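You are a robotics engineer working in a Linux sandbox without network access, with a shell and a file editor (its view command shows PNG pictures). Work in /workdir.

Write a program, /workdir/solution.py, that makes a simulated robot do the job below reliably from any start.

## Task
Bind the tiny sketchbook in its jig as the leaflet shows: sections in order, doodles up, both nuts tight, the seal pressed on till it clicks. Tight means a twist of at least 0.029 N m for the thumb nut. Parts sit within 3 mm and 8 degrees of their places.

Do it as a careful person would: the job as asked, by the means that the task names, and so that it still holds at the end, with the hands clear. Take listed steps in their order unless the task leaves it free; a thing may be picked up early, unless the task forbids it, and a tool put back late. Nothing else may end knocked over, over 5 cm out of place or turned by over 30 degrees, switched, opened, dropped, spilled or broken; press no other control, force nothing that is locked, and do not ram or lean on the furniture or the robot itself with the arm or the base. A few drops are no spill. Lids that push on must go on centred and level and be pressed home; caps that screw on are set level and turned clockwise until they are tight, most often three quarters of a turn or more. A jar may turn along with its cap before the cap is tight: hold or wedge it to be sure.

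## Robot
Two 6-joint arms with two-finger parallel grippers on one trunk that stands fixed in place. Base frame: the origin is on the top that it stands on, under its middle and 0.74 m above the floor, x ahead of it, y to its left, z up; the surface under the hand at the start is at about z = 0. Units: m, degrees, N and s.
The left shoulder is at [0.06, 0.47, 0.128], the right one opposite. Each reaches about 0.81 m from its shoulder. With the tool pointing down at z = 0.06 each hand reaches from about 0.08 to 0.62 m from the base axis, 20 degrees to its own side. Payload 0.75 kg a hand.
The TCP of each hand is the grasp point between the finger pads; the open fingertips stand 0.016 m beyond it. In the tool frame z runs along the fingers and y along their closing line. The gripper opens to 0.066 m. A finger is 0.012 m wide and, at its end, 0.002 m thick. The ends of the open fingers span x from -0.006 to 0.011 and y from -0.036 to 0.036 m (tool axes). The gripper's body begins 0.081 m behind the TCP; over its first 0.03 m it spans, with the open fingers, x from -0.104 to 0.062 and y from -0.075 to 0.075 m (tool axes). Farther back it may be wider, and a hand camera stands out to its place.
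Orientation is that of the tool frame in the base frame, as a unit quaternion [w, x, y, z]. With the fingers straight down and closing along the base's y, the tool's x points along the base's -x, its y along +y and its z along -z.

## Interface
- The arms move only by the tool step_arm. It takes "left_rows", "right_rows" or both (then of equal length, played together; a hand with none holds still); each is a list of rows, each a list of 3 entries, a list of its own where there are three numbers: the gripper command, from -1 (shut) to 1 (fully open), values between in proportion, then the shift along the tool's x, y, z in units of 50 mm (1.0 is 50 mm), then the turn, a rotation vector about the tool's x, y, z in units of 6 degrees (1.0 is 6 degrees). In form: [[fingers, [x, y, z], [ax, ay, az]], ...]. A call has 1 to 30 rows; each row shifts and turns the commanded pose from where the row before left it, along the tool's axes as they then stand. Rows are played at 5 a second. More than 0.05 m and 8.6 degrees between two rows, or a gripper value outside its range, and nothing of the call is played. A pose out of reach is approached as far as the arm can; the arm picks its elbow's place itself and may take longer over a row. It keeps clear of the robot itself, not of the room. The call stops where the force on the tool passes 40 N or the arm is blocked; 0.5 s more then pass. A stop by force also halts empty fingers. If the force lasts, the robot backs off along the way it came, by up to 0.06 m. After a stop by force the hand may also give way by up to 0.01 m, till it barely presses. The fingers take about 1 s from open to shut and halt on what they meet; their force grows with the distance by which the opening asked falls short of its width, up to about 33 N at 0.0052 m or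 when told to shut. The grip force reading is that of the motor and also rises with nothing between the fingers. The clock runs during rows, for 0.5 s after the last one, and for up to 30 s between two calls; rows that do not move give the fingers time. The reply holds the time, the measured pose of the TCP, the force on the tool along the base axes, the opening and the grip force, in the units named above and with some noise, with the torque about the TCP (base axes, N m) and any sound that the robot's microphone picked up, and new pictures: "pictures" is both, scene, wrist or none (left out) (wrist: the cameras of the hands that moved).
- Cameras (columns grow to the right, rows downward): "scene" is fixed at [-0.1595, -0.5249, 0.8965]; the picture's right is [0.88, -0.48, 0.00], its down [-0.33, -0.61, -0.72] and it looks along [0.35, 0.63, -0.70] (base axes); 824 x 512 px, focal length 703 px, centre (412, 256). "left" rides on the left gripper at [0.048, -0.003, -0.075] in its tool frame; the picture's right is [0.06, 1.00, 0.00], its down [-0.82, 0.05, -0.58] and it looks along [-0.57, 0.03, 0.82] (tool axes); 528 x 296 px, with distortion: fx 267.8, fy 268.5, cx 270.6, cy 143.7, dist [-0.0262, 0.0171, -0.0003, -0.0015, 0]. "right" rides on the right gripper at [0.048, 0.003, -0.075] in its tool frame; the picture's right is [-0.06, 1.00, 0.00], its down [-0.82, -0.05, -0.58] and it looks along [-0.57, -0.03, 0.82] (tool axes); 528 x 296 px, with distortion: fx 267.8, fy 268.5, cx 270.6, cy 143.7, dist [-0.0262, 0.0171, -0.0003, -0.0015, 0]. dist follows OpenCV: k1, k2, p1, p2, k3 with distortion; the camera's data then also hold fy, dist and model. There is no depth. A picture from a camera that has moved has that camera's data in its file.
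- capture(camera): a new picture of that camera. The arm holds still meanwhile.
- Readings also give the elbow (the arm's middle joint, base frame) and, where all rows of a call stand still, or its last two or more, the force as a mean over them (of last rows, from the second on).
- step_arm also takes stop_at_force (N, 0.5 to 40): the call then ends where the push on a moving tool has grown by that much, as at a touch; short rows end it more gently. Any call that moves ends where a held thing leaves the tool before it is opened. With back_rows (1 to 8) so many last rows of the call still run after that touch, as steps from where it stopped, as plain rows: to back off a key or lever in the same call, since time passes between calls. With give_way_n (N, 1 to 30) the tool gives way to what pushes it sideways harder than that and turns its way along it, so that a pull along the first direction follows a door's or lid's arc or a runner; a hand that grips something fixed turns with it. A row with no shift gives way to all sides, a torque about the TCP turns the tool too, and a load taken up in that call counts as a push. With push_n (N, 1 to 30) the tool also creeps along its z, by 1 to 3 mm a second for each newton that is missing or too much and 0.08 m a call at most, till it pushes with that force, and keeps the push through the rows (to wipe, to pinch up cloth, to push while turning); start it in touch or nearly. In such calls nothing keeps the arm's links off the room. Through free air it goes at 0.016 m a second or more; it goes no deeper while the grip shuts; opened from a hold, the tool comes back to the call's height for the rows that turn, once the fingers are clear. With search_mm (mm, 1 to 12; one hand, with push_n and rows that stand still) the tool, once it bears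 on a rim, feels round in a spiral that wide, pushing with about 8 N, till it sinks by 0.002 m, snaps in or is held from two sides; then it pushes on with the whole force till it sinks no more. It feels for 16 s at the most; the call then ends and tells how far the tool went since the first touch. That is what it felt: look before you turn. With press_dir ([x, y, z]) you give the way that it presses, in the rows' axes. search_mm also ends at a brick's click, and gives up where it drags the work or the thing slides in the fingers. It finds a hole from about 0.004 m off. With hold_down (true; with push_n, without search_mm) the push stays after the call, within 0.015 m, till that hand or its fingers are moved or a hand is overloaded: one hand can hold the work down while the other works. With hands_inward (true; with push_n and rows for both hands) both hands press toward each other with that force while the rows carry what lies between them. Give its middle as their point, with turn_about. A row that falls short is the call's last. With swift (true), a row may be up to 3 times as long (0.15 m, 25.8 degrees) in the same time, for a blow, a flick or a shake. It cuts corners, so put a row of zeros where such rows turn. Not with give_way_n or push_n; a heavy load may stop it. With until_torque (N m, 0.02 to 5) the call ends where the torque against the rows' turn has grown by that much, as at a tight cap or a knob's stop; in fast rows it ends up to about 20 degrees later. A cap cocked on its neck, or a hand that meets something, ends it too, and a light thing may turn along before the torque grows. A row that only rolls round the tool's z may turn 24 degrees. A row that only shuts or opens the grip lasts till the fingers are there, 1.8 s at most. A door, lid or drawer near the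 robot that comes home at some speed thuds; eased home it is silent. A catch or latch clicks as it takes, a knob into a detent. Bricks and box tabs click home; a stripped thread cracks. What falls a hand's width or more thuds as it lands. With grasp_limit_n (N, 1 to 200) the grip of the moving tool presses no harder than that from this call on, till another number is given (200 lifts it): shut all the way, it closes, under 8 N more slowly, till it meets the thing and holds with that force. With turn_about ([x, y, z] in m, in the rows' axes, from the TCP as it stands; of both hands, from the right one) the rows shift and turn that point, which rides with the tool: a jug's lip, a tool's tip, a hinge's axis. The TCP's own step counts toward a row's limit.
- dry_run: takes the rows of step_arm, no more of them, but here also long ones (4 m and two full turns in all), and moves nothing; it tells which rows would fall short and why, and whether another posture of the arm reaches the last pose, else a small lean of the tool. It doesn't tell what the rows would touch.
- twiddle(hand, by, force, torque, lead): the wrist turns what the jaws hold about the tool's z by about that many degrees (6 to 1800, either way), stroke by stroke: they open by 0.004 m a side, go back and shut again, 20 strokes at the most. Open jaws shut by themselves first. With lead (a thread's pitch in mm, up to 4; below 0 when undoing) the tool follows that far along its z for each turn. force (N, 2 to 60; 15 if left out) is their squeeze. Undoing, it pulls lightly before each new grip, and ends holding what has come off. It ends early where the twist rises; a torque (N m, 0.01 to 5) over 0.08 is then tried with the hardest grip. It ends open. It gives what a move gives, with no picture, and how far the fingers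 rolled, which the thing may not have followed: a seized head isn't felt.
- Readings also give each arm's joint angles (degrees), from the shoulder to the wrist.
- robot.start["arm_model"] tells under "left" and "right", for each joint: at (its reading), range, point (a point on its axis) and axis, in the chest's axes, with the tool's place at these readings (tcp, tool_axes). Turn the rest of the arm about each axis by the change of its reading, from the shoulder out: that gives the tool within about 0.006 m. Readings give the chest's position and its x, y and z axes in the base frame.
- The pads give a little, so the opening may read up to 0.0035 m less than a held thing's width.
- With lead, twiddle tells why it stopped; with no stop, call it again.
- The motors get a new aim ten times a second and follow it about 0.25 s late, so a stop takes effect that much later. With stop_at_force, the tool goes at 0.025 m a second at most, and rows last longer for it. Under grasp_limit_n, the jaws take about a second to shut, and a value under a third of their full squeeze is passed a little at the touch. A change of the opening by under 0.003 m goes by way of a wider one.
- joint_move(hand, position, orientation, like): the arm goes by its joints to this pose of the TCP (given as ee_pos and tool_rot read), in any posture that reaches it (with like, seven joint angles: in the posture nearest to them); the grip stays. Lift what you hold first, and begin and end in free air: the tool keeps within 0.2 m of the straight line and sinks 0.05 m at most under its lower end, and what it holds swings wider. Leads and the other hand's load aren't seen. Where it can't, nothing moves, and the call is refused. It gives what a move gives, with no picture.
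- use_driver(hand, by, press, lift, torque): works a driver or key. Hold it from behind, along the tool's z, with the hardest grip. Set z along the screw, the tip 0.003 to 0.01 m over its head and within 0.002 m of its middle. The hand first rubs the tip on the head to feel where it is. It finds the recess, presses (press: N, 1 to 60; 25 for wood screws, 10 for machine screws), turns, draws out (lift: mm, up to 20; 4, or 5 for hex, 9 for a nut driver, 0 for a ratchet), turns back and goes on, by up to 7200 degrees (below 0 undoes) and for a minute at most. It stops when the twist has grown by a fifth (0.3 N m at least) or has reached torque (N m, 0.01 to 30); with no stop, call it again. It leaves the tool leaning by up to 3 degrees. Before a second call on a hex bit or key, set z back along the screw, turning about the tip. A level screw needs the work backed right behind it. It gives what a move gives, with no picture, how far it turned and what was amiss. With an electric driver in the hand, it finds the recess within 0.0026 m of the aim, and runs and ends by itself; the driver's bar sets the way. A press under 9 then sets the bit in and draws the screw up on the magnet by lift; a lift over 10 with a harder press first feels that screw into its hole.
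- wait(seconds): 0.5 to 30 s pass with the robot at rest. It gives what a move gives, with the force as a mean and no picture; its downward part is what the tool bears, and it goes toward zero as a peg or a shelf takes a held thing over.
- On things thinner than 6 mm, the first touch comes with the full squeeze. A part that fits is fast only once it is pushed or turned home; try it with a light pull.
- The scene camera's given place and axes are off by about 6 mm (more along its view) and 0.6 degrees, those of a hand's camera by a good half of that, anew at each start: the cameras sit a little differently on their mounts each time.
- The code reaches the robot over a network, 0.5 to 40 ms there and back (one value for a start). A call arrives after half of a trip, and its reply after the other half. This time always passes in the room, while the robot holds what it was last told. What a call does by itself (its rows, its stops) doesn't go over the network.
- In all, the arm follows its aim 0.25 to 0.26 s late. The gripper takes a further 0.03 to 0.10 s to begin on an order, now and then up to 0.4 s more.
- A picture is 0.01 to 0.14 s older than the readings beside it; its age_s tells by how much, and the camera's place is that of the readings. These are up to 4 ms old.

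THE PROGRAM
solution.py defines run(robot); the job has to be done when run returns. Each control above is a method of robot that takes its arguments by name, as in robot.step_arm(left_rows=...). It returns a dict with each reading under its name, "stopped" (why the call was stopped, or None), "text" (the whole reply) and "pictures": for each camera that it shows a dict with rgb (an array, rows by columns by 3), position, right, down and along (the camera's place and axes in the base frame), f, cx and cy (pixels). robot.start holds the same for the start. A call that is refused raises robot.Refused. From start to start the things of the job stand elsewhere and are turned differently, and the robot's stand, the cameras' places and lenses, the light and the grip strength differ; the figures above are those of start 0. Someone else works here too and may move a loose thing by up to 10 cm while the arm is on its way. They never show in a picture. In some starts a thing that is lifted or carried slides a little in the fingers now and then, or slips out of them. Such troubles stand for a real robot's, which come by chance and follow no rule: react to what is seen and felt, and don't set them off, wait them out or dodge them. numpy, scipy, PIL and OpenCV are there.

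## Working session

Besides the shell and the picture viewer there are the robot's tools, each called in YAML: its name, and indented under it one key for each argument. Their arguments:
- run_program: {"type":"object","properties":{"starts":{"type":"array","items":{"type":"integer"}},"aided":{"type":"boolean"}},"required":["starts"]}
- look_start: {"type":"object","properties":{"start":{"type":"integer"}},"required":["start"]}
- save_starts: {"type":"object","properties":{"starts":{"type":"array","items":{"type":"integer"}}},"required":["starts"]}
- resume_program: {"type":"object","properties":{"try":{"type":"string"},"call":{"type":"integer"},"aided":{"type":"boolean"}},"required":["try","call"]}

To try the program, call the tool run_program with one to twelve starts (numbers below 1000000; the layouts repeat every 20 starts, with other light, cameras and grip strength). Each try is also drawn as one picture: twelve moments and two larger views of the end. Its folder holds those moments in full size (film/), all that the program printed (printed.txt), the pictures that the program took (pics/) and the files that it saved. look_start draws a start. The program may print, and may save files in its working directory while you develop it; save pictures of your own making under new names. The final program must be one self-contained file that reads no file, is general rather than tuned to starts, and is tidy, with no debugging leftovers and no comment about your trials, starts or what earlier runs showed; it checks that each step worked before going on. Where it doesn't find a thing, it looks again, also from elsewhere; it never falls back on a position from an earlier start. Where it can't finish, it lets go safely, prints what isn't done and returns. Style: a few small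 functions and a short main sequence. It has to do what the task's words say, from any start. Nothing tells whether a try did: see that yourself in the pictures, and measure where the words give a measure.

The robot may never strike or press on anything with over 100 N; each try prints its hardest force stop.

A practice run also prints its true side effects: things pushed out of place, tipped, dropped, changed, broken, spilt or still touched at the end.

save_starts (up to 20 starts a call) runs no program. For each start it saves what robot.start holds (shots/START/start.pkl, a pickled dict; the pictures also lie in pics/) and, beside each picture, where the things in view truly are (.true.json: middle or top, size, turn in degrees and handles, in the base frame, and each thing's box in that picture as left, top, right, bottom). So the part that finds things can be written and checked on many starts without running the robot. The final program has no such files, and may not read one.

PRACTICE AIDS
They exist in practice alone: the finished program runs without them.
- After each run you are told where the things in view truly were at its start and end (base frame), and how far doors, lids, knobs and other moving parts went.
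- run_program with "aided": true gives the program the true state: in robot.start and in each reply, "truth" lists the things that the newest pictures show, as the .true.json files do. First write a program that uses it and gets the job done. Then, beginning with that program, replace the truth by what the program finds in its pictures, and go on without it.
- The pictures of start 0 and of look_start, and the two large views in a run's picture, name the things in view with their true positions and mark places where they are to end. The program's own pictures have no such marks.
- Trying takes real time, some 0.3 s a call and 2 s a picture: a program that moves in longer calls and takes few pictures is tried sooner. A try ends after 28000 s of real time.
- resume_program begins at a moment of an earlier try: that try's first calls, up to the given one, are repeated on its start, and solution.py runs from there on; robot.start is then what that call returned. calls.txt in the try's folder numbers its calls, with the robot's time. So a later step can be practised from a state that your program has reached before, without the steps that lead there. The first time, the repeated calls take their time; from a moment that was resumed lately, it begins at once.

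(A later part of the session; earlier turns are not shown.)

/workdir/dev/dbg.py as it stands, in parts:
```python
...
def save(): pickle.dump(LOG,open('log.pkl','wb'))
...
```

run_program:
  starts: [140,141,142,143,144,145,146,147,148,149,150,151]

```text
start 140: the program ran to its end; ended at 1171 s after 720 calls; force stops 0; side effects: none; picture: runs/035_start140/film.png
truly, at the start (base frame, m): back cover middle [0.174, 0.239, 0.013], turned -176.0 degrees; page section middle [0.355, 0.429, 0.016], turned -86.0 degrees; page section middle [0.247, -0.146, 0.016], turned -95.0 degrees; page section middle [0.266, 0.501, 0.016], turned -86.0 degrees; page section middle [0.253, -0.068, 0.016], turned -95.0 degrees; page section middle [0.361, 0.351, 0.016], turned -86.0 degrees; page section middle [0.277, 0.345, 0.016], turned -86.0 degrees; page section middle [0.259, 0.01, 0.016], turned -95.0 degrees; front cover middle [0.343, 0.003, 0.018], turned -95.0 degrees; spine strip middle [0.331, -0.152, 0.017], turned -95.0 degrees; thumb nut middle [0.413, -0.021, 0.017], turned -95.0 degrees; thumb nut middle [0.409, -0.08, 0.017], turned -95.0 degrees; round seal middle [0.404, -0.14, 0.016], turned -95.0 degrees; yellow t-shirt middle [0.311, -0.379, 0.037], its own corners (two of the hem, then the upper outer ends) [[0.23, -0.334, 0.002], [0.398, -0.31, 0.012], [0.376, -0.364, 0.001], [0.276, -0.38, 0.001]], the middle of its top edge [0.398, -0.439, 0.006], 19% lying open; binding parts board middle [0.345, 0.428, 0.008], turned -86.0 degrees; binding jig middle [0.31, 0.2, 0.02], turned -90.0 degrees
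truly, at the end (base frame, m): back cover middle [0.311, 0.199, 0.049], turned -90.0 degrees; page section middle [0.311, 0.199, 0.039], turned -90.0 degrees; page section middle [0.31, 0.2, 0.04], turned -89.0 degrees; page section middle [0.311, 0.2, 0.042], turned -89.0 degrees; page section middle [0.311, 0.2, 0.044], turned -89.0 degrees; page section middle [0.311, 0.2, 0.045], turned -89.0 degrees; page section middle [0.311, 0.2, 0.047], turned -90.0 degrees; front cover middle [0.31, 0.199, 0.053], turned -91.0 degrees; spine strip middle [0.311, 0.216, 0.053], turned 88.0 degrees; thumb nut middle [0.295, 0.216, 0.059], turned 26.0 degrees; thumb nut middle [0.327, 0.216, 0.059], turned 12.0 degrees; round seal middle [0.31, 0.191, 0.056], turned 83.0 degrees; binding jig middle [0.31, 0.2, 0.02], turned -90.0 degrees; yellow t-shirt middle [0.311, -0.379, 0.037], its own corners (two of the hem, then the upper outer ends) [[0.23, -0.334, 0.002], [0.398, -0.31, 0.012], [0.376, -0.364, 0.001], [0.276, -0.38, 0.001]], the middle of its top edge [0.398, -0.439, 0.006], 19% lying open; binding parts board middle [0.327, -0.074, 0.008], turned -95.0 degrees; binding parts board middle [0.345, 0.428, 0.008], turned -86.0 degrees
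back cover: the back cover does not lie in its place
back cover: the back cover does not lie in its place

start 141: the program ran to its end; ended at 1093 s after 626 calls; force stops 0; side effects: none; picture: runs/035_start141/film.png
truly, at the start (base frame, m): back cover middle [0.412, 0.209, 0.013], turned -142.0 degrees; page section middle [0.372, 0.389, 0.016], turned -88.0 degrees; page section middle [0.281, -0.206, 0.016], turned -90.0 degrees; page section middle [0.286, 0.464, 0.016], turned -88.0 degrees; page section middle [0.28, -0.128, 0.016], turned -90.0 degrees; page section middle [0.374, 0.311, 0.016], turned -88.0 degrees; page section middle [0.29, 0.308, 0.016], turned -88.0 degrees; page section middle [0.28, -0.05, 0.016], turned -90.0 degrees; front cover middle [0.364, -0.049, 0.018], turned -90.0 degrees; spine strip middle [0.365, -0.205, 0.017], turned -90.0 degrees; thumb nut middle [0.436, -0.067, 0.017], turned -90.0 degrees; thumb nut middle [0.436, -0.127, 0.017], turned -90.0 degrees; round seal middle [0.437, -0.187, 0.016], turned -90.0 degrees; binding parts board middle [0.354, -0.127, 0.008], turned -90.0 degrees; binding jig middle [0.31, 0.15, 0.02], turned -90.0 degrees; binding parts board middle [0.362, 0.388, 0.008], turned -88.0 degrees
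truly, at the end (base frame, m): back cover middle [0.31, 0.15, 0.049], turned -90.0 degrees; page section middle [0.31, 0.15, 0.039], turned -89.0 degrees; page section middle [0.311, 0.15, 0.04], turned -89.0 degrees; page section middle [0.311, 0.15, 0.042], turned -89.0 degrees; page section middle [0.311, 0.15, 0.044], turned -89.0 degrees; front cover middle [0.311, 0.15, 0.053], turned -91.0 degrees; spine strip middle [0.311, 0.166, 0.053], turned -90.0 degrees; thumb nut middle [0.294, 0.166, 0.059], turned 40.0 degrees; thumb nut middle [0.326, 0.166, 0.059], turned 31.0 degrees; round seal middle [0.311, 0.142, 0.056], turned 90.0 degrees; binding jig middle [0.31, 0.15, 0.02], turned -90.0 degrees; binding parts board middle [0.354, -0.127, 0.008], turned -90.0 degrees; yellow t-shirt middle [0.311, -0.429, 0.037], its own corners (two of the hem, then the upper outer ends) [[0.23, -0.384, 0.002], [0.398, -0.359, 0.012], [0.376, -0.414, 0.001], [0.276, -0.429, 0.001]], the middle of its top edge [0.398, -0.489, 0.006], 19% lying open; binding parts board middle [0.362, 0.388, 0.008], turned -88.0 degrees; binding leaflet middle [0.627, 0.116, 0.133], turned -90.0 degrees

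start 142: the program ran to its end; ended at 1261 s after 785 calls; force stops 0; side effects: none; picture: runs/035_start142/film.png
truly, at the start (base frame, m): back cover middle [0.203, 0.403, 0.017], turned -41.0 degrees; page section middle [0.348, 0.421, 0.016], turned -96.0 degrees; page section middle [0.286, -0.164, 0.016], turned -88.0 degrees; page section middle [0.273, 0.507, 0.016], turned -96.0 degrees; page section middle [0.283, -0.086, 0.016], turned -88.0 degrees; page section middle [0.34, 0.343, 0.016], turned -96.0 degrees; page section middle [0.256, 0.352, 0.016], turned -96.0 degrees; page section middle [0.28, -0.008, 0.016], turned -88.0 degrees; front cover middle [0.364, -0.005, 0.018], turned -88.0 degrees; spine strip middle [0.37, -0.161, 0.017], turned -88.0 degrees; thumb nut middle [0.436, -0.02, 0.017], turned -88.0 degrees; thumb nut middle [0.439, -0.08, 0.017], turned -88.0 degrees; round seal middle [0.441, -0.14, 0.016], turned -88.0 degrees; yellow t-shirt middle [0.311, -0.429, 0.037], its own corners (two of the hem, then the upper outer ends) [[0.23, -0.384, 0.002], [0.398, -0.36, 0.012], [0.376, -0.414, 0.001], [0.276, -0.43, 0.001]], the middle of its top edge [0.398, -0.489, 0.006], 19% lying open; binding parts board middle [0.338, 0.422, 0.008], turned -96.0 degrees; binding jig middle [0.31, 0.15, 0.02], turned -90.0 degrees
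truly, at the end (base frame, m): back cover middle [0.31, 0.149, 0.049], turned -90.0 degrees; page section middle [0.31, 0.149, 0.039], turned -90.0 degrees; page section middle [0.311, 0.149, 0.04], turned -90.0 degrees; page section middle [0.311, 0.149, 0.042], turned -90.0 degrees; page section middle [0.31, 0.15, 0.044], turned -91.0 degrees; page section middle [0.31, 0.149, 0.045], turned -90.0 degrees; front cover middle [0.31, 0.149, 0.053], turned -91.0 degrees; spine strip middle [0.31, 0.166, 0.053], turned -91.0 degrees; thumb nut middle [0.294, 0.166, 0.059], turned 52.0 degrees; thumb nut middle [0.326, 0.166, 0.059], turned 31.0 degrees; round seal middle [0.309, 0.141, 0.056], turned 91.0 degrees; binding jig middle [0.31, 0.15, 0.02], turned -90.0 degrees; binding parts board middle [0.357, -0.083, 0.008], turned -88.0 degrees; yellow t-shirt middle [0.311, -0.429, 0.037], its own corners (two of the hem, then the upper outer ends) [[0.23, -0.384, 0.002], [0.398, -0.36, 0.012], [0.376, -0.414, 0.001], [0.276, -0.43, 0.001]], the middle of its top edge [0.398, -0.489, 0.006], 19% lying open; binding parts board middle [0.338, 0.422, 0.008], turned -96.0 degrees; binding leaflet middle [0.623, 0.168, 0.133], turned -89.0 degrees

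start 143: the program ran to its end; ended at 1125 s after 635 calls; force stops 0; side effects: none; picture: runs/035_start143/film.png
truly, at the start (base frame, m): back cover middle [0.266, 0.486, 0.03], turned 136.0 degrees; page section middle [0.373, 0.417, 0.016], turned -80.0 degrees; page section middle [0.255, -0.168, 0.016], turned -94.0 degrees; page section middle [0.277, 0.48, 0.016], turned -80.0 degrees; page section middle [0.26, -0.09, 0.016], turned -94.0 degrees; page section middle [0.386, 0.34, 0.016], turned -80.0 degrees; page section middle [0.303, 0.326, 0.016], turned -80.0 degrees; page section middle [0.266, -0.013, 0.016], turned -94.0 degrees; front cover middle [0.349, -0.018, 0.018], turned -94.0 degrees; spine strip middle [0.339, -0.174, 0.017], turned -94.0 degrees; thumb nut middle [0.42, -0.041, 0.017], turned -94.0 degrees; thumb nut middle [0.416, -0.101, 0.017], turned -94.0 degrees; round seal middle [0.412, -0.161, 0.016], turned -94.0 degrees; yellow t-shirt middle [0.311, -0.429, 0.037], its own corners (two of the hem, then the upper outer ends) [[0.23, -0.384, 0.002], [0.398, -0.36, 0.012], [0.376, -0.414, 0.001], [0.276, -0.43, 0.001]], the middle of its top edge [0.398, -0.489, 0.006], 19% lying open; binding parts board middle [0.363, 0.415, 0.008], turned -80.0 degrees; binding jig middle [0.31, 0.15, 0.02], turned -90.0 degrees
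truly, at the end (base frame, m): back cover middle [0.31, 0.149, 0.049], turned -90.0 degrees; page section middle [0.311, 0.15, 0.039], turned -90.0 degrees; page section middle [0.31, 0.15, 0.04], turned -90.0 degrees; page section middle [0.31, 0.15, 0.042], turned -90.0 degrees; page section middle [0.31, 0.15, 0.044], turned -90.0 degrees; page section middle [0.31, 0.15, 0.045], turned -90.0 degrees; page section middle [0.311, 0.15, 0.047], turned -90.0 degrees; front cover middle [0.31, 0.15, 0.053], turned -90.0 degrees; spine strip middle [0.31, 0.166, 0.053], turned 89.0 degrees; thumb nut middle [0.294, 0.166, 0.059], turned 29.0 degrees; thumb nut middle [0.326, 0.166, 0.059], turned 48.0 degrees; round seal middle [0.31, 0.142, 0.056], turned 83.0 degrees; binding jig middle [0.31, 0.15, 0.02], turned -90.0 degrees; binding parts board middle [0.334, -0.095, 0.008], turned -94.0 degrees; yellow t-shirt middle [0.311, -0.429, 0.037], its own corners (two of the hem, then the upper outer ends) [[0.23, -0.384, 0.002], [0.398, -0.36, 0.012], [0.376, -0.414, 0.001], [0.276, -0.43, 0.001]], the middle of its top edge [0.398, -0.489, 0.006], 19% lying open; binding parts board middle [0.363, 0.415, 0.008], turned -80.0 degrees

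start 144: the program ran to its end; ended at 1190 s after 688 calls; force stops 0; side effects: none; picture: runs/035_start144/film.png
truly, at the start (base frame, m): back cover middle [0.225, 0.497, 0.027], turned -94.0 degrees; page section middle [0.338, 0.428, 0.016], turned -87.0 degrees; page section middle [0.277, -0.195, 0.016], turned -93.0 degrees; page section middle [0.249, 0.502, 0.021], turned -87.0 degrees; page section middle [0.281, -0.117, 0.016], turned -93.0 degrees; page section middle [0.342, 0.35, 0.016], turned -87.0 degrees; page section middle [0.258, 0.346, 0.016], turned -87.0 degrees; page section middle [0.285, -0.039, 0.016], turned -93.0 degrees; front cover middle [0.369, -0.043, 0.018], turned -93.0 degrees; spine strip middle [0.361, -0.199, 0.017], turned -93.0 degrees; thumb nut middle [0.44, -0.065, 0.017], turned -93.0 degrees; thumb nut middle [0.437, -0.125, 0.017], turned -93.0 degrees; round seal middle [0.434, -0.185, 0.016], turned -93.0 degrees; yellow t-shirt middle [0.311, -0.429, 0.037], its own corners (two of the hem, then the upper outer ends) [[0.23, -0.384, 0.002], [0.398, -0.36, 0.012], [0.376, -0.414, 0.001], [0.276, -0.43, 0.001]], the middle of its top edge [0.398, -0.489, 0.006], 19% lying open; binding parts board middle [0.328, 0.428, 0.008], turned -87.0 degrees; binding jig middle [0.31, 0.15, 0.02], turned -90.0 degrees
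truly, at the end (base frame, m): back cover middle [0.31, 0.15, 0.049], turned -90.0 degrees; page section middle [0.31, 0.15, 0.039], turned -90.0 degrees; page section middle [0.31, 0.15, 0.04], turned -90.0 degrees; page section middle [0.31, 0.15, 0.042], turned -90.0 degrees; page section middle [0.31, 0.15, 0.044], turned -90.0 degrees; page section middle [0.31, 0.15, 0.045], turned -90.0 degrees; front cover middle [0.309, 0.15, 0.053], turned -91.0 degrees; spine strip middle [0.31, 0.166, 0.053], turned 89.0 degrees; thumb nut middle [0.294, 0.166, 0.059], turned -4.0 degrees; thumb nut middle [0.326, 0.166, 0.059], turned 63.0 degrees; round seal middle [0.309, 0.142, 0.056], turned 85.0 degrees; binding jig middle [0.31, 0.15, 0.02], turned -90.0 degrees; binding parts board middle [0.355, -0.121, 0.008], turned -93.0 degrees; yellow t-shirt middle [0.311, -0.429, 0.037], its own corners (two of the hem, then the upper outer ends) [[0.23, -0.384, 0.002], [0.398, -0.36, 0.012], [0.376, -0.414, 0.001], [0.276, -0.43, 0.001]], the middle of its top edge [0.398, -0.489, 0.006], 19% lying open; binding leaflet middle [0.598, 0.105, 0.133], turned -89.0 degrees; binding parts board middle [0.328, 0.428, 0.008], turned -87.0 degrees

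start 145: the program ran to its end; ended at 1108 s after 652 calls; force stops 0; side effects: none; picture: runs/035_start145/film.png
truly, at the start (base frame, m): back cover middle [0.474, 0.218, 0.013], turned -96.0 degrees; page section middle [0.332, 0.479, 0.016], turned -90.0 degrees; page section middle [0.294, -0.184, 0.016], turned -74.0 degrees; page section middle [0.248, 0.558, 0.016], turned -90.0 degrees; page section middle [0.273, -0.109, 0.016], turned -74.0 degrees; page section middle [0.332, 0.401, 0.016], turned -90.0 degrees; page section middle [0.248, 0.402, 0.016], turned -90.0 degrees; page section middle [0.251, -0.034, 0.016], turned -74.0 degrees; front cover middle [0.332, -0.011, 0.018], turned -74.0 degrees; spine strip middle [0.375, -0.161, 0.017], turned -74.0 degrees; thumb nut middle [0.406, -0.008, 0.017], turned -74.0 degrees; thumb nut middle [0.423, -0.066, 0.017], turned -74.0 degrees; round seal middle [0.439, -0.124, 0.016], turned -74.0 degrees; binding parts board middle [0.344, -0.089, 0.008], turned -74.0 degrees; binding parts board middle [0.322, 0.479, 0.008], turned -90.0 degrees; binding jig middle [0.31, 0.2, 0.02], turned -90.0 degrees
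truly, at the end (base frame, m): back cover middle [0.311, 0.199, 0.049], turned -90.0 degrees; page section middle [0.311, 0.2, 0.039], turned -91.0 degrees; page section middle [0.31, 0.2, 0.04], turned -91.0 degrees; page section middle [0.31, 0.2, 0.042], turned -91.0 degrees; page section middle [0.311, 0.2, 0.044], turned -91.0 degrees; page section middle [0.31, 0.2, 0.045], turned -91.0 degrees; front cover middle [0.31, 0.2, 0.053], turned -91.0 degrees; spine strip middle [0.311, 0.216, 0.053], turned -91.0 degrees; thumb nut middle [0.327, 0.216, 0.059], turned 42.0 degrees; thumb nut middle [0.295, 0.216, 0.059], turned 42.0 degrees; round seal middle [0.31, 0.192, 0.056], turned 103.0 degrees; binding jig middle [0.31, 0.2, 0.02], turned -90.0 degrees; binding parts board middle [0.344, -0.089, 0.008], turned -74.0 degrees; yellow t-shirt middle [0.311, -0.379, 0.037], its own corners (two of the hem, then the upper outer ends) [[0.23, -0.334, 0.002], [0.398, -0.31, 0.012], [0.376, -0.364, 0.001], [0.276, -0.38, 0.001]], the middle of its top edge [0.398, -0.439, 0.006], 19% lying open; binding leaflet middle [0.62, 0.179, 0.133], turned -88.0 degrees; binding parts board middle [0.322, 0.479, 0.008], turned -90.0 degrees

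start 146: the program ran to its end; ended at 1261 s after 784 calls; force stops 0; side effects: none; picture: runs/035_start146/film.png
truly, at the start (base frame, m): back cover middle [0.177, 0.131, 0.013], turned -3.0 degrees; page section middle [0.334, 0.409, 0.016], turned -91.0 degrees; page section middle [0.311, -0.195, 0.016], turned -85.0 degrees; page section middle [0.251, 0.489, 0.016], turned -91.0 degrees; page section middle [0.304, -0.117, 0.016], turned -85.0 degrees; page section middle [0.332, 0.331, 0.016], turned -91.0 degrees; page section middle [0.248, 0.333, 0.016], turned -91.0 degrees; page section middle [0.297, -0.04, 0.016], turned -85.0 degrees; front cover middle [0.381, -0.032, 0.018], turned -85.0 degrees; spine strip middle [0.395, -0.187, 0.017], turned -85.0 degrees; thumb nut middle [0.454, -0.043, 0.017], turned -85.0 degrees; thumb nut middle [0.459, -0.103, 0.017], turned -85.0 degrees; round seal middle [0.465, -0.163, 0.016], turned -85.0 degrees; binding parts board middle [0.378, -0.111, 0.008], turned -85.0 degrees; binding jig middle [0.31, 0.15, 0.02], turned -90.0 degrees; binding parts board middle [0.324, 0.409, 0.008], turned -91.0 degrees
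truly, at the end (base frame, m): back cover middle [0.31, 0.15, 0.049], turned -90.0 degrees; page section middle [0.31, 0.15, 0.039], turned -90.0 degrees; page section middle [0.31, 0.15, 0.04], turned -90.0 degrees; page section middle [0.311, 0.15, 0.042], turned -90.0 degrees; page section middle [0.31, 0.15, 0.044], turned -90.0 degrees; page section middle [0.31, 0.15, 0.045], turned -90.0 degrees; front cover middle [0.31, 0.15, 0.053], turned -90.0 degrees; spine strip middle [0.31, 0.166, 0.053], turned -91.0 degrees; thumb nut middle [0.294, 0.166, 0.059], turned 29.0 degrees; thumb nut middle [0.326, 0.166, 0.059], turned 34.0 degrees; round seal middle [0.31, 0.142, 0.056], turned 101.0 degrees; binding jig middle [0.31, 0.15, 0.02], turned -90.0 degrees; binding parts board middle [0.378, -0.111, 0.008], turned -85.0 degrees; yellow t-shirt middle [0.311, -0.429, 0.037], its own corners (two of the hem, then the upper outer ends) [[0.23, -0.384, 0.002], [0.398, -0.359, 0.012], [0.376, -0.414, 0.001], [0.276, -0.429, 0.001]], the middle of its top edge [0.398, -0.489, 0.006], 19% lying open; binding parts board middle [0.324, 0.409, 0.008], turned -91.0 degrees; binding leaflet middle [0.62, 0.15, 0.133], turned -90.0 degrees

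start 147: the program ran to its end; ended at 1223 s after 764 calls; force stops 0; side effects: none; picture: runs/035_start147/film.png
truly, at the start (base frame, m): back cover middle [0.428, 0.284, 0.018], turned -151.0 degrees; page section middle [0.364, 0.434, 0.016], turned -86.0 degrees; page section middle [0.265, -0.141, 0.016], turned -86.0 degrees; page section middle [0.275, 0.506, 0.016], turned -86.0 degrees; page section middle [0.258, -0.063, 0.016], turned -86.0 degrees; page section middle [0.369, 0.356, 0.016], turned -86.0 degrees; page section middle [0.285, 0.351, 0.016], turned -86.0 degrees; page section middle [0.252, 0.014, 0.016], turned -86.0 degrees; front cover middle [0.336, 0.021, 0.018], turned -86.0 degrees; spine strip middle [0.348, -0.135, 0.017], turned -86.0 degrees; thumb nut middle [0.409, 0.009, 0.017], turned -86.0 degrees; thumb nut middle [0.414, -0.051, 0.017], turned -86.0 degrees; round seal middle [0.419, -0.111, 0.016], turned -86.0 degrees; binding parts board middle [0.332, -0.058, 0.008], turned -86.0 degrees; binding jig middle [0.31, 0.2, 0.02], turned -90.0 degrees; binding parts board middle [0.354, 0.434, 0.008], turned -86.0 degrees
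truly, at the end (base frame, m): back cover middle [0.311, 0.199, 0.049], turned -90.0 degrees; page section middle [0.31, 0.2, 0.039], turned -90.0 degrees; page section middle [0.311, 0.2, 0.04], turned -89.0 degrees; page section middle [0.31, 0.2, 0.042], turned -89.0 degrees; page section middle [0.31, 0.2, 0.044], turned -90.0 degrees; page section middle [0.311, 0.2, 0.045], turned -90.0 degrees; page section middle [0.311, 0.2, 0.047], turned -90.0 degrees; front cover middle [0.311, 0.2, 0.053], turned -90.0 degrees; spine strip middle [0.311, 0.217, 0.053], turned -90.0 degrees; thumb nut middle [0.327, 0.216, 0.059], turned -156.0 degrees; thumb nut middle [0.295, 0.216, 0.059], turned 43.0 degrees; round seal middle [0.311, 0.192, 0.056], turned 95.0 degrees; binding jig middle [0.31, 0.2, 0.02], turned -90.0 degrees; yellow t-shirt middle [0.311, -0.379, 0.037], its own corners (two of the hem, then the upper outer ends) [[0.23, -0.334, 0.002], [0.398, -0.31, 0.012], [0.376, -0.364, 0.001], [0.276, -0.38, 0.001]], the middle of its top edge [0.398, -0.439, 0.006], 19% lying open; binding parts board middle [0.333, -0.057, 0.008], turned -85.0 degrees; binding parts board middle [0.354, 0.434, 0.008], turned -86.0 degrees
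spine strip: a move of the right arm ended early (stopped in row 8 (right hand): the held thing left the tool; the commanded pose is now the measured one)

start 148: the program ran to its end; ended at 246 s after 160 calls; force stops 0; side effects: none; picture: runs/035_start148/film.png
truly, at the start (base frame, m): back cover middle [0.237, 0.484, 0.028], turned 61.0 degrees; page section middle [0.34, 0.425, 0.016], turned -90.0 degrees; page section middle [0.263, -0.176, 0.016], turned -96.0 degrees; page section middle [0.255, 0.499, 0.024], turned -91.0 degrees; page section middle [0.272, -0.099, 0.016], turned -96.0 degrees; page section middle [0.34, 0.347, 0.016], turned -90.0 degrees; page section middle [0.256, 0.347, 0.016], turned -90.0 degrees; page section middle [0.281, -0.021, 0.016], turned -96.0 degrees; front cover middle [0.364, -0.031, 0.018], turned -96.0 degrees; spine strip middle [0.347, -0.186, 0.017], turned -96.0 degrees; thumb nut middle [0.434, -0.057, 0.017], turned -96.0 degrees; thumb nut middle [0.427, -0.116, 0.017], turned -96.0 degrees; round seal middle [0.42, -0.176, 0.016], turned -96.0 degrees; yellow t-shirt middle [0.311, -0.429, 0.037], its own corners (two of the hem, then the upper outer ends) [[0.23, -0.384, 0.002], [0.398, -0.36, 0.012], [0.376, -0.414, 0.001], [0.276, -0.43, 0.001]], the middle of its top edge [0.398, -0.489, 0.006], 19% lying open; binding parts board middle [0.33, 0.425, 0.008], turned -90.0 degrees; binding parts board middle [0.345, -0.107, 0.008], turned -96.0 degrees
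truly, at the end (base frame, m): back cover middle [0.237, 0.484, 0.028], turned 61.0 degrees; page section middle [0.34, 0.425, 0.016], turned -90.0 degrees; page section middle [0.263, -0.176, 0.016], turned -96.0 degrees; page section middle [0.255, 0.499, 0.024], turned -91.0 degrees; page section middle [0.272, -0.099, 0.016], turned -96.0 degrees; page section middle [0.34, 0.347, 0.016], turned -90.0 degrees; page section middle [0.256, 0.347, 0.016], turned -90.0 degrees; page section middle [0.281, -0.021, 0.016], turned -96.0 degrees; front cover middle [0.364, -0.031, 0.018], turned -96.0 degrees; spine strip middle [0.347, -0.186, 0.017], turned -96.0 degrees; thumb nut middle [0.434, -0.057, 0.017], turned -96.0 degrees; round seal middle [0.42, -0.176, 0.016], turned -96.0 degrees; binding parts board middle [0.33, 0.425, 0.008], turned -90.0 degrees; yellow t-shirt middle [0.311, -0.429, 0.037], its own corners (two of the hem, then the upper outer ends) [[0.23, -0.384, 0.002], [0.398, -0.36, 0.012], [0.376, -0.414, 0.001], [0.276, -0.43, 0.001]], the middle of its top edge [0.398, -0.489, 0.006], 19% lying open; binding parts board middle [0.345, -0.107, 0.008], turned -96.0 degrees; binding jig middle [0.31, 0.15, 0.02], turned -90.0 degrees
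Stopped, since the back cover is not to be found. Not bound in: back cover, white section, pink section, blue section, yellow section, green section, orange section, grey section, front cover, spine strip, thumb nut, thumb nut, seal.

start 149: the program ran to its end; ended at 1143 s after 675 calls; force stops 0; side effects: none; picture: runs/035_start149/film.png
truly, at the start (base frame, m): back cover middle [0.377, 0.292, 0.013], turned -116.0 degrees; page section middle [0.311, 0.487, 0.016], turned -91.0 degrees; page section middle [0.256, -0.148, 0.016], turned -85.0 degrees; page section middle [0.229, 0.566, 0.016], turned -91.0 degrees; page section middle [0.25, -0.07, 0.016], turned -85.0 degrees; page section middle [0.31, 0.409, 0.016], turned -91.0 degrees; page section middle [0.226, 0.41, 0.016], turned -91.0 degrees; page section middle [0.244, 0.007, 0.016], turned -85.0 degrees; front cover middle [0.327, 0.014, 0.018], turned -85.0 degrees; spine strip middle [0.34, -0.141, 0.017], turned -85.0 degrees; thumb nut middle [0.401, 0.002, 0.017], turned -85.0 degrees; thumb nut middle [0.405, -0.058, 0.017], turned -85.0 degrees; round seal middle [0.41, -0.118, 0.016], turned -85.0 degrees; yellow t-shirt middle [0.261, -0.379, 0.037], its own corners (two of the hem, then the upper outer ends) [[0.18, -0.334, 0.002], [0.348, -0.31, 0.012], [0.326, -0.364, 0.001], [0.226, -0.38, 0.001]], the middle of its top edge [0.348, -0.439, 0.006], 19% lying open; binding jig middle [0.26, 0.2, 0.02], turned -90.0 degrees; binding leaflet middle [0.57, 0.215, 0.133], turned -90.0 degrees
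truly, at the end (base frame, m): back cover middle [0.261, 0.199, 0.049], turned -90.0 degrees; page section middle [0.26, 0.2, 0.039], turned -91.0 degrees; page section middle [0.26, 0.2, 0.04], turned -91.0 degrees; page section middle [0.261, 0.2, 0.042], turned -91.0 degrees; page section middle [0.26, 0.2, 0.044], turned -91.0 degrees; page section middle [0.261, 0.2, 0.045], turned -91.0 degrees; front cover middle [0.26, 0.2, 0.053], turned -91.0 degrees; spine strip middle [0.261, 0.216, 0.053], turned -90.0 degrees; thumb nut middle [0.277, 0.216, 0.059], turned 70.0 degrees; thumb nut middle [0.245, 0.216, 0.059], turned 30.0 degrees; round seal middle [0.26, 0.192, 0.056], turned 94.0 degrees; binding jig middle [0.26, 0.2, 0.02], turned -90.0 degrees; yellow t-shirt middle [0.261, -0.379, 0.037], its own corners (two of the hem, then the upper outer ends) [[0.18, -0.334, 0.002], [0.348, -0.31, 0.012], [0.326, -0.364, 0.001], [0.226, -0.38, 0.001]], the middle of its top edge [0.348, -0.439, 0.006], 19% lying open; binding parts board middle [0.324, -0.064, 0.008], turned -85.0 degrees; binding leaflet middle [0.57, 0.215, 0.133], turned -90.0 degrees; binding parts board middle [0.301, 0.487, 0.008], turned -91.0 degrees
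green section: the green section has shifted in the fingers

start 150: the program ran to its end; ended at 1310 s after 780 calls; force stops 0; side effects: none; picture: runs/035_start150/film.png
truly, at the start (base frame, m): back cover middle [0.232, 0.516, 0.023], turned 104.0 degrees; page section middle [0.348, 0.397, 0.016], turned -90.0 degrees; page section middle [0.286, -0.172, 0.016], turned -97.0 degrees; page section middle [0.265, 0.476, 0.016], turned -90.0 degrees; page section middle [0.296, -0.095, 0.016], turned -97.0 degrees; page section middle [0.348, 0.319, 0.016], turned -90.0 degrees; page section middle [0.264, 0.32, 0.016], turned -90.0 degrees; page section middle [0.305, -0.017, 0.016], turned -97.0 degrees; front cover middle [0.388, -0.027, 0.018], turned -97.0 degrees; spine strip middle [0.37, -0.182, 0.017], turned -97.0 degrees; thumb nut middle [0.451, -0.113, 0.017], turned -97.0 degrees; round seal middle [0.444, -0.173, 0.016], turned -97.0 degrees; yellow t-shirt middle [0.311, -0.429, 0.037], its own corners (two of the hem, then the upper outer ends) [[0.23, -0.384, 0.002], [0.398, -0.36, 0.012], [0.376, -0.414, 0.001], [0.276, -0.43, 0.001]], the middle of its top edge [0.398, -0.489, 0.006], 19% lying open; binding parts board middle [0.338, 0.397, 0.008], turned -90.0 degrees; binding jig middle [0.31, 0.15, 0.02], turned -90.0 degrees; binding parts board middle [0.369, -0.104, 0.008], turned -97.0 degrees
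truly, at the end (base frame, m): back cover middle [0.31, 0.149, 0.049], turned -90.0 degrees; page section middle [0.311, 0.15, 0.039], turned -90.0 degrees; page section middle [0.311, 0.15, 0.04], turned -90.0 degrees; page section middle [0.31, 0.15, 0.042], turned -90.0 degrees; page section middle [0.311, 0.15, 0.044], turned -91.0 degrees; front cover middle [0.311, 0.15, 0.053], turned -91.0 degrees; spine strip middle [0.311, 0.166, 0.053], turned 89.0 degrees; thumb nut middle [0.294, 0.166, 0.059], turned 20.0 degrees; thumb nut middle [0.326, 0.166, 0.059], turned 46.0 degrees; round seal middle [0.31, 0.142, 0.056], turned 74.0 degrees; binding jig middle [0.31, 0.15, 0.02], turned -90.0 degrees; binding parts board middle [0.369, -0.104, 0.008], turned -97.0 degrees; yellow t-shirt middle [0.311, -0.429, 0.037], its own corners (two of the hem, then the upper outer ends) [[0.23, -0.384, 0.002], [0.398, -0.36, 0.012], [0.376, -0.414, 0.001], [0.276, -0.43, 0.001]], the middle of its top edge [0.398, -0.489, 0.006], 19% lying open; binding parts board middle [0.338, 0.397, 0.008], turned -90.0 degrees; binding leaflet middle [0.621, 0.153, 0.133], turned -91.0 degrees

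start 151: the program ran to its end; ended at 1296 s after 769 calls; force stops 0; side effects: none; picture: runs/035_start151/film.png
truly, at the start (base frame, m): back cover middle [0.323, 0.235, 0.024], turned -121.0 degrees; page section middle [0.368, 0.359, 0.016], turned -85.0 degrees; page section middle [0.293, -0.239, 0.016], turned -92.0 degrees; page section middle [0.278, 0.43, 0.016], turned -85.0 degrees; page section middle [0.295, -0.161, 0.016], turned -92.0 degrees; page section middle [0.374, 0.281, 0.016], turned -85.0 degrees; page section middle [0.29, 0.274, 0.018], turned -85.0 degrees; page section middle [0.298, -0.083, 0.016], turned -92.0 degrees; front cover middle [0.382, -0.086, 0.018], turned -92.0 degrees; spine strip middle [0.377, -0.242, 0.017], turned -92.0 degrees; thumb nut middle [0.453, -0.107, 0.017], turned -92.0 degrees; thumb nut middle [0.451, -0.167, 0.017], turned -92.0 degrees; round seal middle [0.449, -0.227, 0.016], turned -92.0 degrees; binding parts board middle [0.369, -0.164, 0.008], turned -92.0 degrees; binding jig middle [0.31, 0.1, 0.02], turned -90.0 degrees; binding leaflet middle [0.615, 0.089, 0.133], turned -89.0 degrees
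truly, at the end (base frame, m): back cover middle [0.31, 0.099, 0.049], turned -90.0 degrees; page section middle [0.31, 0.1, 0.039], turned -90.0 degrees; page section middle [0.31, 0.1, 0.04], turned -90.0 degrees; page section middle [0.31, 0.1, 0.042], turned -90.0 degrees; page section middle [0.31, 0.1, 0.044], turned -90.0 degrees; page section middle [0.31, 0.1, 0.045], turned -90.0 degrees; front cover middle [0.31, 0.1, 0.053], turned -91.0 degrees; spine strip middle [0.311, 0.116, 0.053], turned -91.0 degrees; thumb nut middle [0.326, 0.116, 0.059], turned 24.0 degrees; thumb nut middle [0.294, 0.116, 0.059], turned 19.0 degrees; round seal middle [0.309, 0.092, 0.056], turned 87.0 degrees; binding jig middle [0.31, 0.1, 0.02], turned -90.0 degrees; binding parts board middle [0.369, -0.164, 0.008], turned -92.0 degrees; yellow t-shirt middle [0.311, -0.479, 0.037], its own corners (two of the hem, then the upper outer ends) [[0.23, -0.434, 0.002], [0.398, -0.41, 0.012], [0.376, -0.464, 0.001], [0.276, -0.48, 0.001]], the middle of its top edge [0.398, -0.539, 0.006], 19% lying open; binding parts board middle [0.358, 0.358, 0.008], turned -85.0 degrees; binding leaflet middle [0.615, 0.089, 0.133], turned -89.0 degrees
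```

```bash
cd /workdir/runs; for s in 140 147 148 149; do echo == $s; cat 035_start$s/printed.txt; ls 035_start$s/pics | wc -l; done; ls 035_start148 035_start148/pics | head -100; cat /workdir/dev/sh.py
```

```text
== 140
back cover: the back cover does not lie in its place
back cover: the back cover does not lie in its place
172
== 147
spine strip: a move of the right arm ended early (stopped in row 8 (right hand): the held thing left the tool; the commanded pose is now the measured one)
166
== 148
Stopped, since the back cover is not to be found. Not bound in: back cover, white section, pink section, blue section, yellow section, green section, orange section, grey section, front cover, spine strip, thumb nut, thumb nut, seal.
80
== 149
green section: the green section has shifted in the fingers
168
035_start148:
calls.txt
film
film.png
pics
printed.txt
solution.py

035_start148/pics:
000_left.json
000_left.png
000_right.json
000_right.png
000_scene.json
000_scene.png
006_left.json
006_left.png
010_left.json
010_left.png
014_left.json
014_left.png
018_left.json
018_left.png
022_left.json
022_left.png
026_left.json
026_left.png
031_right.json
031_right.png
036_right.json
036_right.png
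041_right.json
041_right.png
045_right.json
045_right.png
049_right.json
049_right.png
052_right.json
052_right.png
058_left.json
058_left.png
061_left.json
061_left.png
065_left.json
065_left.png
068_left.json
068_left.png
072_left.json
072_left.png
083_left.json
083_left.png
087_right.json
087_right.png
090_right.json
090_right.png
094_left.json
094_left.png
097_left.json
097_left.png
101_left.json
101_left.png
104_left.json
104_left.png
108_left.json
108_left.png
115_left.json
115_left.png
123_left.json
123_left.png
134_left.json
134_left.png
145_left.json
145_left.png
149_right.json
149_right.png
153_right.json
153_right.png
157_left.json
157_left.png
161_left.json
161_left.png
164_left.json
164_left.png
167_left.json
167_left.png
171_left.json
171_left.png
182_left.json
182_left.png
from dv import *
import sys
ALL={p.name:p for p in PAGES+[BACK,FRONT,STRIP,NUT,SEAL]}
def runlog(run): return views(pickle.load(open(f'/workdir/runs/{run}/log.pkl','rb')))
def show(run,idx,box=(264,110,105),size=420,cols=4,gamma=0.7,fits=True):
    L=runlog(run); ims=[]
    for i in idx:
        l=L[i]; it=[overlay(l['v'],ALL[n],T) for n,T,sc in l['fits']] if fits else []
        im=draw(l['v'],it,4,box,gamma); ims.append(label(cv2.resize(im,(size,size*im.shape[0]//im.shape[1]),interpolation=cv2.INTER_AREA),f"#{i} {l['tag'][:16]} {l['part'][:6]} "+' '.join(f'{f[2]:.2f}' for f in l['fits'])))
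    return ims
if __name__=='__main__':
    kw=eval('dict('+(sys.argv[3] if len(sys.argv)>3 else '')+')'); tile(show(sys.argv[1],eval(sys.argv[2]),**kw),kw.get('cols',4))
```

View /workdir/runs/035_start148/film.png

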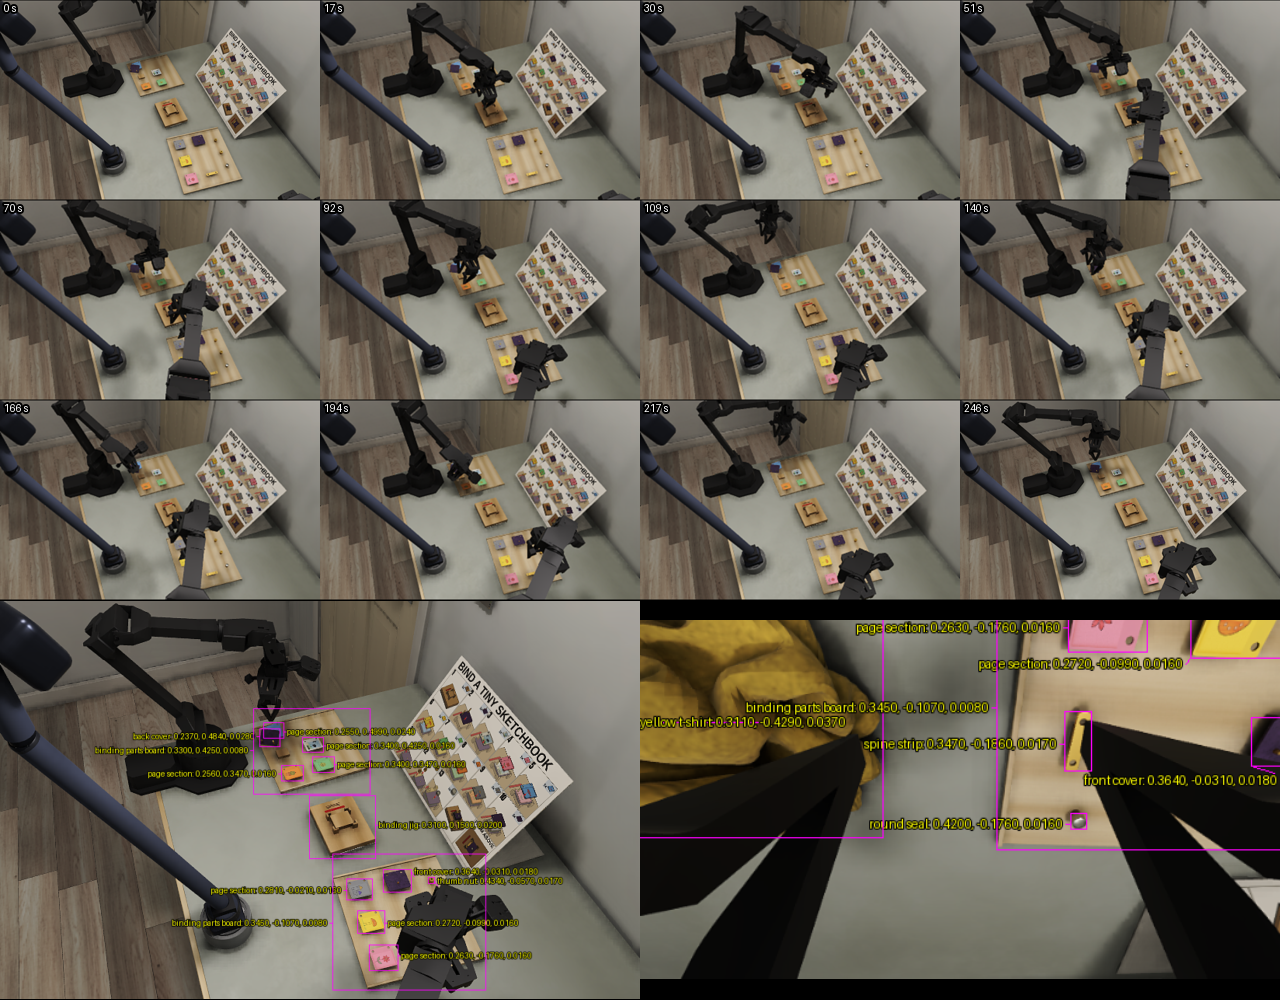

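```bash
cd /workdir/runs/035_start148; python - <<'E'
from PIL import Image, ImageDraw
names=['068_left','072_left','083_left','104_left','108_left','115_left','123_left','134_left','145_left','167_left','171_left','182_left']
W=Image.new('RGB',(528*3,296*4))
for i,n in enumerate(names):
    im=Image.open(f'pics/{n}.png').convert('RGB'); ImageDraw.Draw(im).text((4,4),n,fill=(255,255,0)); W.paste(im,(528*(i%3),296*(i//3)))
W.save('/workdir/tmp/a.png')
E
sed -n 55,160p calls.txt | cut -c1-150; cat /workdir/dev/dv.py; cat /workdir/dev/dbg.py
```

```text
55 99.4 s step_arm
56 100.1 s joint_move
57 100.9 s step_arm
58 109.3 s dry_run
59 109.3 s dry_run
60 109.3 s dry_run
61 109.4 s dry_run
62 109.4 s dry_run
63 109.5 s dry_run
64 109.6 s dry_run
65 113.1 s step_arm
66 113.9 s joint_move
67 114.6 s step_arm
68 122.8 s step_arm
69 123.6 s joint_move
70 124.3 s step_arm
71 127.5 s step_arm
72 128.2 s joint_move
73 128.9 s step_arm
74 133.1 s step_arm
75 133.8 s joint_move
76 134.5 s step_arm
77 136.5 s step_arm
78 137.2 s joint_move
79 138.0 s step_arm
80 140.1 s step_arm
81 140.9 s joint_move
82 141.6 s step_arm
83 144.2 s step_arm
84 144.9 s joint_move
85 145.6 s step_arm
86 148.6 s step_arm
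87 149.3 s joint_move
88 150.0 s step_arm
89 156.8 s dry_run
90 156.9 s dry_run
91 156.9 s dry_run
92 162.5 s step_arm
93 163.2 s joint_move
94 163.9 s step_arm
95 166.0 s dry_run
96 166.0 s dry_run
97 166.1 s dry_run
98 166.1 s dry_run
99 168.7 s step_arm
100 169.4 s joint_move
101 170.2 s step_arm
102 172.1 s dry_run
103 172.1 s dry_run
104 172.1 s dry_run
105 172.2 s dry_run
106 172.2 s dry_run
107 172.2 s dry_run
108 172.3 s dry_run
109 175.0 s step_arm
110 175.8 s joint_move
111 176.5 s step_arm
112 177.7 s dry_run
113 177.8 s dry_run
114 177.9 s dry_run
115 177.9 s dry_run
116 177.9 s dry_run
117 178.0 s dry_run
118 178.1 s dry_run
119 178.1 s dry_run
120 183.1 s step_arm
121 183.8 s joint_move
122 184.5 s step_arm
123 189.6 s step_arm
124 190.3 s joint_move
125 191.0 s step_arm
126 193.6 s step_arm
127 194.3 s joint_move
128 195.1 s step_arm
129 197.4 s step_arm
130 202.4 s step_arm
131 203.1 s joint_move
132 203.8 s step_arm
133 205.8 s step_arm
134 206.5 s joint_move
135 207.2 s step_arm
136 209.8 s step_arm
137 210.6 s joint_move
138 211.3 s step_arm
139 213.4 s step_arm
140 214.2 s joint_move
141 214.9 s step_arm
142 217.2 s step_arm
143 218.0 s joint_move
144 218.7 s step_arm
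145 227.2 s dry_run
146 227.2 s dry_run
147 227.3 s dry_run
148 227.3 s dry_run
149 227.3 s dry_run
150 227.4 s dry_run
151 227.4 s dry_run
152 230.2 s step_arm
153 230.9 s joint_move
154 231.7 s step_arm
155 235.2 s step_arm
156 235.9 s step_arm
157 237.6 s step_arm
158 242.0 s step_arm
159 243.9 s step_arm
160 245.7 s step_arm
from S import *
import pickle
np.set_printoptions(precision=3,suppress=True,linewidth=170)
class Fake:
    def __init__(s,st): s.start=st
def draw(v,items,sc=2,box=None,gamma=1):
    rgb=255*(v.rgb/255)**gamma*(0.6+0.4*v.free[...,None])
    im=cv2.resize(rgb.astype(np.uint8),None,fx=sc,fy=sc,interpolation=cv2.INTER_CUBIC)
    for uv,col in items:
        for u in uv:
            if np.all(np.abs(u)<2000): cv2.circle(im,tuple(np.round(((u+0.5)*sc-0.5)*8).astype(int)),8,col,-1,cv2.LINE_AA,3)
    if box is not None:
        x,y,r=box; x=int(np.clip(x,r,528-r)); y=int(np.clip(y,r,296-r)); im=im[int((y-r)*sc):int((y+r)*sc),int((x-r)*sc):int((x+r)*sc)]
    return np.ascontiguousarray(im)
def label(im,t):
    cv2.putText(im,t,(3,14),cv2.FONT_HERSHEY_SIMPLEX,0.45,(0,0,0),3); cv2.putText(im,t,(3,14),cv2.FONT_HERSHEY_SIMPLEX,0.45,(255,255,0),1); return im
def tile(ims,cols,name='/workdir/tmp/a.png'):
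    h=max(i.shape[0] for i in ims); w=max(i.shape[1] for i in ims); W=np.zeros((h*((len(ims)+cols-1)//cols),w*cols,3),np.uint8)
    for k,i in enumerate(ims): W[(k//cols)*h:(k//cols)*h+i.shape[0],(k%cols)*w:(k%cols)*w+i.shape[1]]=i
    cv2.imwrite(name,W[...,::-1])
def fmt(T):
    x=vector(T); return f'{np.round(x[:3]*1e3,1)} {np.round(x[3:]/DEG,1)}'
import glob
def load(run):
    L=pickle.load(open(glob.glob(f'/workdir/runs/{run}/log.pkl')[0],'rb'))
    for l in L:
        if 'pic' in l:
            v=View(l['pic'],l['camera']); v.free=np.unpackbits(l['free'])[:296*528].reshape(296,528).astype(np.float32); l['v']=v
    return L
RUNS=['009_start12']+[f'010_start{s}' for s in(19,21,24,25,28,34,37)]
def recal(run,verbose=False):
    L=load(run); A={h:Arm(Fake(L[0]['start']),h) for h in('left','right')}; S=[]; jig=None; sc=[]
    for l in L:
        if l['tag'] in('jig','first'):
            a=A[l['side']]; l['v'].camera=a.forward(l['angles'])[0]@a.mount; T=sight_jig(l['v'],jig)
            if T is not None:
                S.append((a,l['angles'],inverse(l['v'].camera)@T)); jig=levelled(T) if jig is None else jig
                sc.append(round(l['v'].fit(JIG_EDGES,T,spread(1,1,1,1),(1.5,))[1],2))
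            else: sc.append(None)
    m={h:a.mount for h,a in A.items()}
    jig=calibrate(list(A.values()),S,jig)
    if verbose: print(run,np.array(sc),'\n  ',fmt(jig),[(np.round(a.offsets/DEG,1),fmt(a.mount@inverse(m[h]))) for h,a in A.items()])
    for l in L:
        if 'v' in l: a=A[l['side']]; l['hand']=a.forward(l['angles']+a.offsets)[0]; l['v'].camera=l['hand']@a.mount
    return L,A,jig

def views(L):
    for l in L:
        if 'pic' in l:
            v=View(l['pic'],l['camera']); v.free=np.unpackbits(l['free'])[:296*528].reshape(296,528).astype(np.float32); l['v']=v
            v.tints=(chroma(cv2.GaussianBlur(v.rgb,(0,0),0.7))-l['white']).astype(np.float32)
    return L
def data(run):
    L,jig=pickle.load(open(f'/workdir/tmp/{run}.pkl','rb')); return views(L),jig
def overlay(v,part,T,col=(0,255,0)): return (v.pixels(apply(T,part.edges(apply(inverse(T),v.camera[:3,3]))[:,:3])),col)
def levelled(T): return upright(T[:3,3],yaw_of(T))

import pickle,time
np.set_printoptions(precision=3,suppress=True,linewidth=170)
LOG=[]; TXT=open('log.txt','w'); TAG=['']
def fmt(T):
    if T is None: return 'None'
    x=vector(T); return f'{np.round(x[:3]*1e3,1)} {np.round(x[3:]/DEG,1)}'
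def say(*a): print(*a,file=TXT,flush=True)
def save(): pickle.dump(LOG,open('log.pkl','wb'))
def _wrap(cls,name,after):
    f=getattr(cls,name) if cls else globals()[name]
    def g(*a,**k):
        r=f(*a,**k); after(r,*a,**k); return r
    setattr(cls,name,g) if cls else globals().__setitem__(name,g)
def _look(v,arm):
    import inspect
    st=inspect.stack(0); tag='/'.join(s.function for s in st[2:7] if s.function not in('g','<listcomp>','look_from'))
    part=next((s.frame.f_locals['part'].name for s in st[2:9] if isinstance(s.frame.f_locals.get('part'),Part)),'')
    v.n=len(LOG); say(f'#{v.n} look {arm.side} {tag} {part} t={arm.reply["time"]:.0f}')
    LOG.append(dict(tag=tag,part=part,side=arm.side,pic=arm.reply['pictures'][arm.side],camera=v.camera,free=np.packbits(v.free>0),white=arm.table,hand=arm.hand,angles=arm.angles,width=arm.width,truth=arm.reply.get('truth'),time=arm.reply['time'],fits=[]))
_wrap(Arm,'look',_look)
CALLS=[0]
_read=Arm.read
def _r(arm,reply):
    _read(arm,reply)
    if reply is not arm.robot.start:
        CALLS[0]+=1
        if reply['stopped'] or any('out of reach' in k for k in reply): say('  STOP',arm.side,reply['stopped'],fmt(arm.hand),[(k,reply[k]) for k in reply if 'out of' in k])
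        if 'heard' in reply: say('  SOUND',reply['heard'])
Arm.read=_r
_init=Trouble.__init__
Trouble.__init__=lambda s,*a:(say('TROUBLE',*a),_init(s,*a))[1]
_wrap(Arm,'move',lambda r,arm,*g,**k: say(f'  c{CALLS[0]} move {arm.side[0]} to {fmt(g[-1])} err {fmt(inverse(g[-1])@arm.hand)} F {np.array(arm.reply[arm.side+"_wrist_force"])} w {arm.width*1e3:.1f}'))
_wrap(Arm,'settle',lambda r,arm,g,*a,**k: say(f'  c{CALLS[0]} settle err {fmt(inverse(g)@arm.hand)}'))
_wrap(None,'follow_posts',lambda r,b,*a: say('  book',fmt(b.book)))
_wrap(None,'find_stud',lambda r,b,*a: say('  stud',fmt(inverse(b.book)@b.stud)))
_wrap(None,'enter',lambda r,b,part,goal,d: say('  DIP',part.name,fmt(inverse(goal)@b.left.hand@b.left.held),'held',fmt(b.left.held)))
_wrap(Arm,'fingers',lambda r,arm,o,**k: say(f'  c{CALLS[0]} fingers {o*1e3:.0f} -> {arm.width*1e3:.1f} grip {arm.reply[arm.side+"_grip_force"]} z {arm.hand[2,3]*1e3:.1f}'))
def _note(v,part,T,sc,kind):
    if hasattr(v,'n'):
        LOG[v.n]['fits'].append((part.name,T,sc))
        if 'scan' not in LOG[v.n]['tag']: say(f'  {kind} {part.name} {fmt(T)} score {sc:.2f}')
_wrap(None,'spot',lambda r,part,v,*a: r and _note(v,part,*r[0],'spot'))
def _bf(r,v,part,*a):
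    import inspect
    if inspect.stack(0)[2].function!='spot': _note(v,part,*r,'fit')
_wrap(None,'best_fit',_bf)
_wrap(Bench,'pick',lambda r,b,arm,*a: say('  held',fmt(arm.held)))
_wrap(None,'measure',lambda r,b,*a,**k: say('  in hand',fmt(b.left.held)))
_wrap(Bench,'sight',lambda r,b,arm,part,*a: part.round and say('  sighted',fmt(r)))
go=run
def run(robot):
    try: go(robot)
    except Exception as e:
        import traceback; say(traceback.format_exc()); print('END',repr(e))
    finally: save()
def dump(name,b,**kw):
    A=lambda x:{a:v for a,v in x.__dict__.items() if a not in('robot','reply','play')}
    pickle.dump(dict(left=A(b.left),right=A(b.right),bench={k:v for k,v in b.__dict__.items() if k not in('left','right','areas','stack')},stack=len(b.stack),calls=CALLS[0],time=max(b.left.reply['time'],b.right.reply['time']),**kw),open(name+'.pkl','wb')); say('STATE',name,max(b.left.reply['time'],b.right.reply['time']))
def restore(robot,S):
    b=Bench.__new__(Bench); b.left,b.right=Arm.__new__(Arm),Arm.__new__(Arm)
    for a,k in((b.left,'left'),(b.right,'right')): a.clicked=False; a.__dict__.update(S[k]); a.robot=robot; a.read(robot.start)
    b.__dict__.update({k:v for k,v in S['bench'].items() if k!='level'}); b.stack=([BACK]+PAGES+[FRONT,STRIP])[:S.get('stack',10)]; b.areas=[]; return b
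SET=[]
_settle=Arm.settle
def _s(self,goal,point=(0,0,0),*a,**k):
    p=self.play; rec=[]
    def play(c,**kw):
        b=self.angles; r=p(c,**kw); rec.append(np.r_[c[1]-self.slack(b),c[0]-self.slack(b),self.angles-b,self.sag.ravel()]/DEG); return r
    self.play=play
    try: return _settle(self,goal,point,*a,**k)
    finally: del self.play; SET.append(np.array(rec)); pickle.dump(SET,open('settle.pkl','wb'))
Arm.settle=_s

def tell(r,arm=None):
    t=[l for l in r['text'].split('\n') if not l.startswith(('right_','chest','left_elbow','left_joint','left_tool','left_ee'))]
    say('   REPLY',' | '.join(t), fmt(arm.hand) if arm else '')
def truth(L,name='nut'):
    return [(np.round(np.array(t['centre'])*1e3).astype(int).tolist(),int(t['yaw']),t['tilt'],t['foot_top_z'][0]) for t in L.reply.get('truth',[]) if name in t['name'] and (t['centre'][2]>0.035 or name=='jig')]
def _roll(r,L,angle,*a,**k):
    if angle<0: return
    say(f"  r {L.roll_left()/DEG:.0f} Mz {L.reply['left_wrist_torque'][2]} lag {(L.angles-L.aim)[5]/DEG:.2f} w {L.width*1e3:.1f} {fmt(L.hand)}",'STOPPED'*bool(r))
_wrap(Arm,'roll',_roll)
_wrap(None,'tighten',lambda r,L,seat: say('  TIGHT',fmt(seat)))
_wrap(None,'take_nut',lambda r,L,seat: say('  took',fmt(inverse(seat)@L.hand),'seat',fmt(seat)))
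_wrap(Arm,'push',lambda r,L,f,**k: say('  PUSH',f,L.clicked,fmt(L.hand)))
_wrap(Bench,'calibrate',lambda r,b: say('jig',fmt(b.jig),b.left.offsets/DEG,b.right.offsets/DEG))
_wrap(Bench,'follow_jig',lambda r,b: say('jig now',fmt(b.jig)))
_wrap(None,'install',lambda r,b,part,put: dump(part.name.split()[0]+(str(b.nuts) if part is NUT else ''),b))
```

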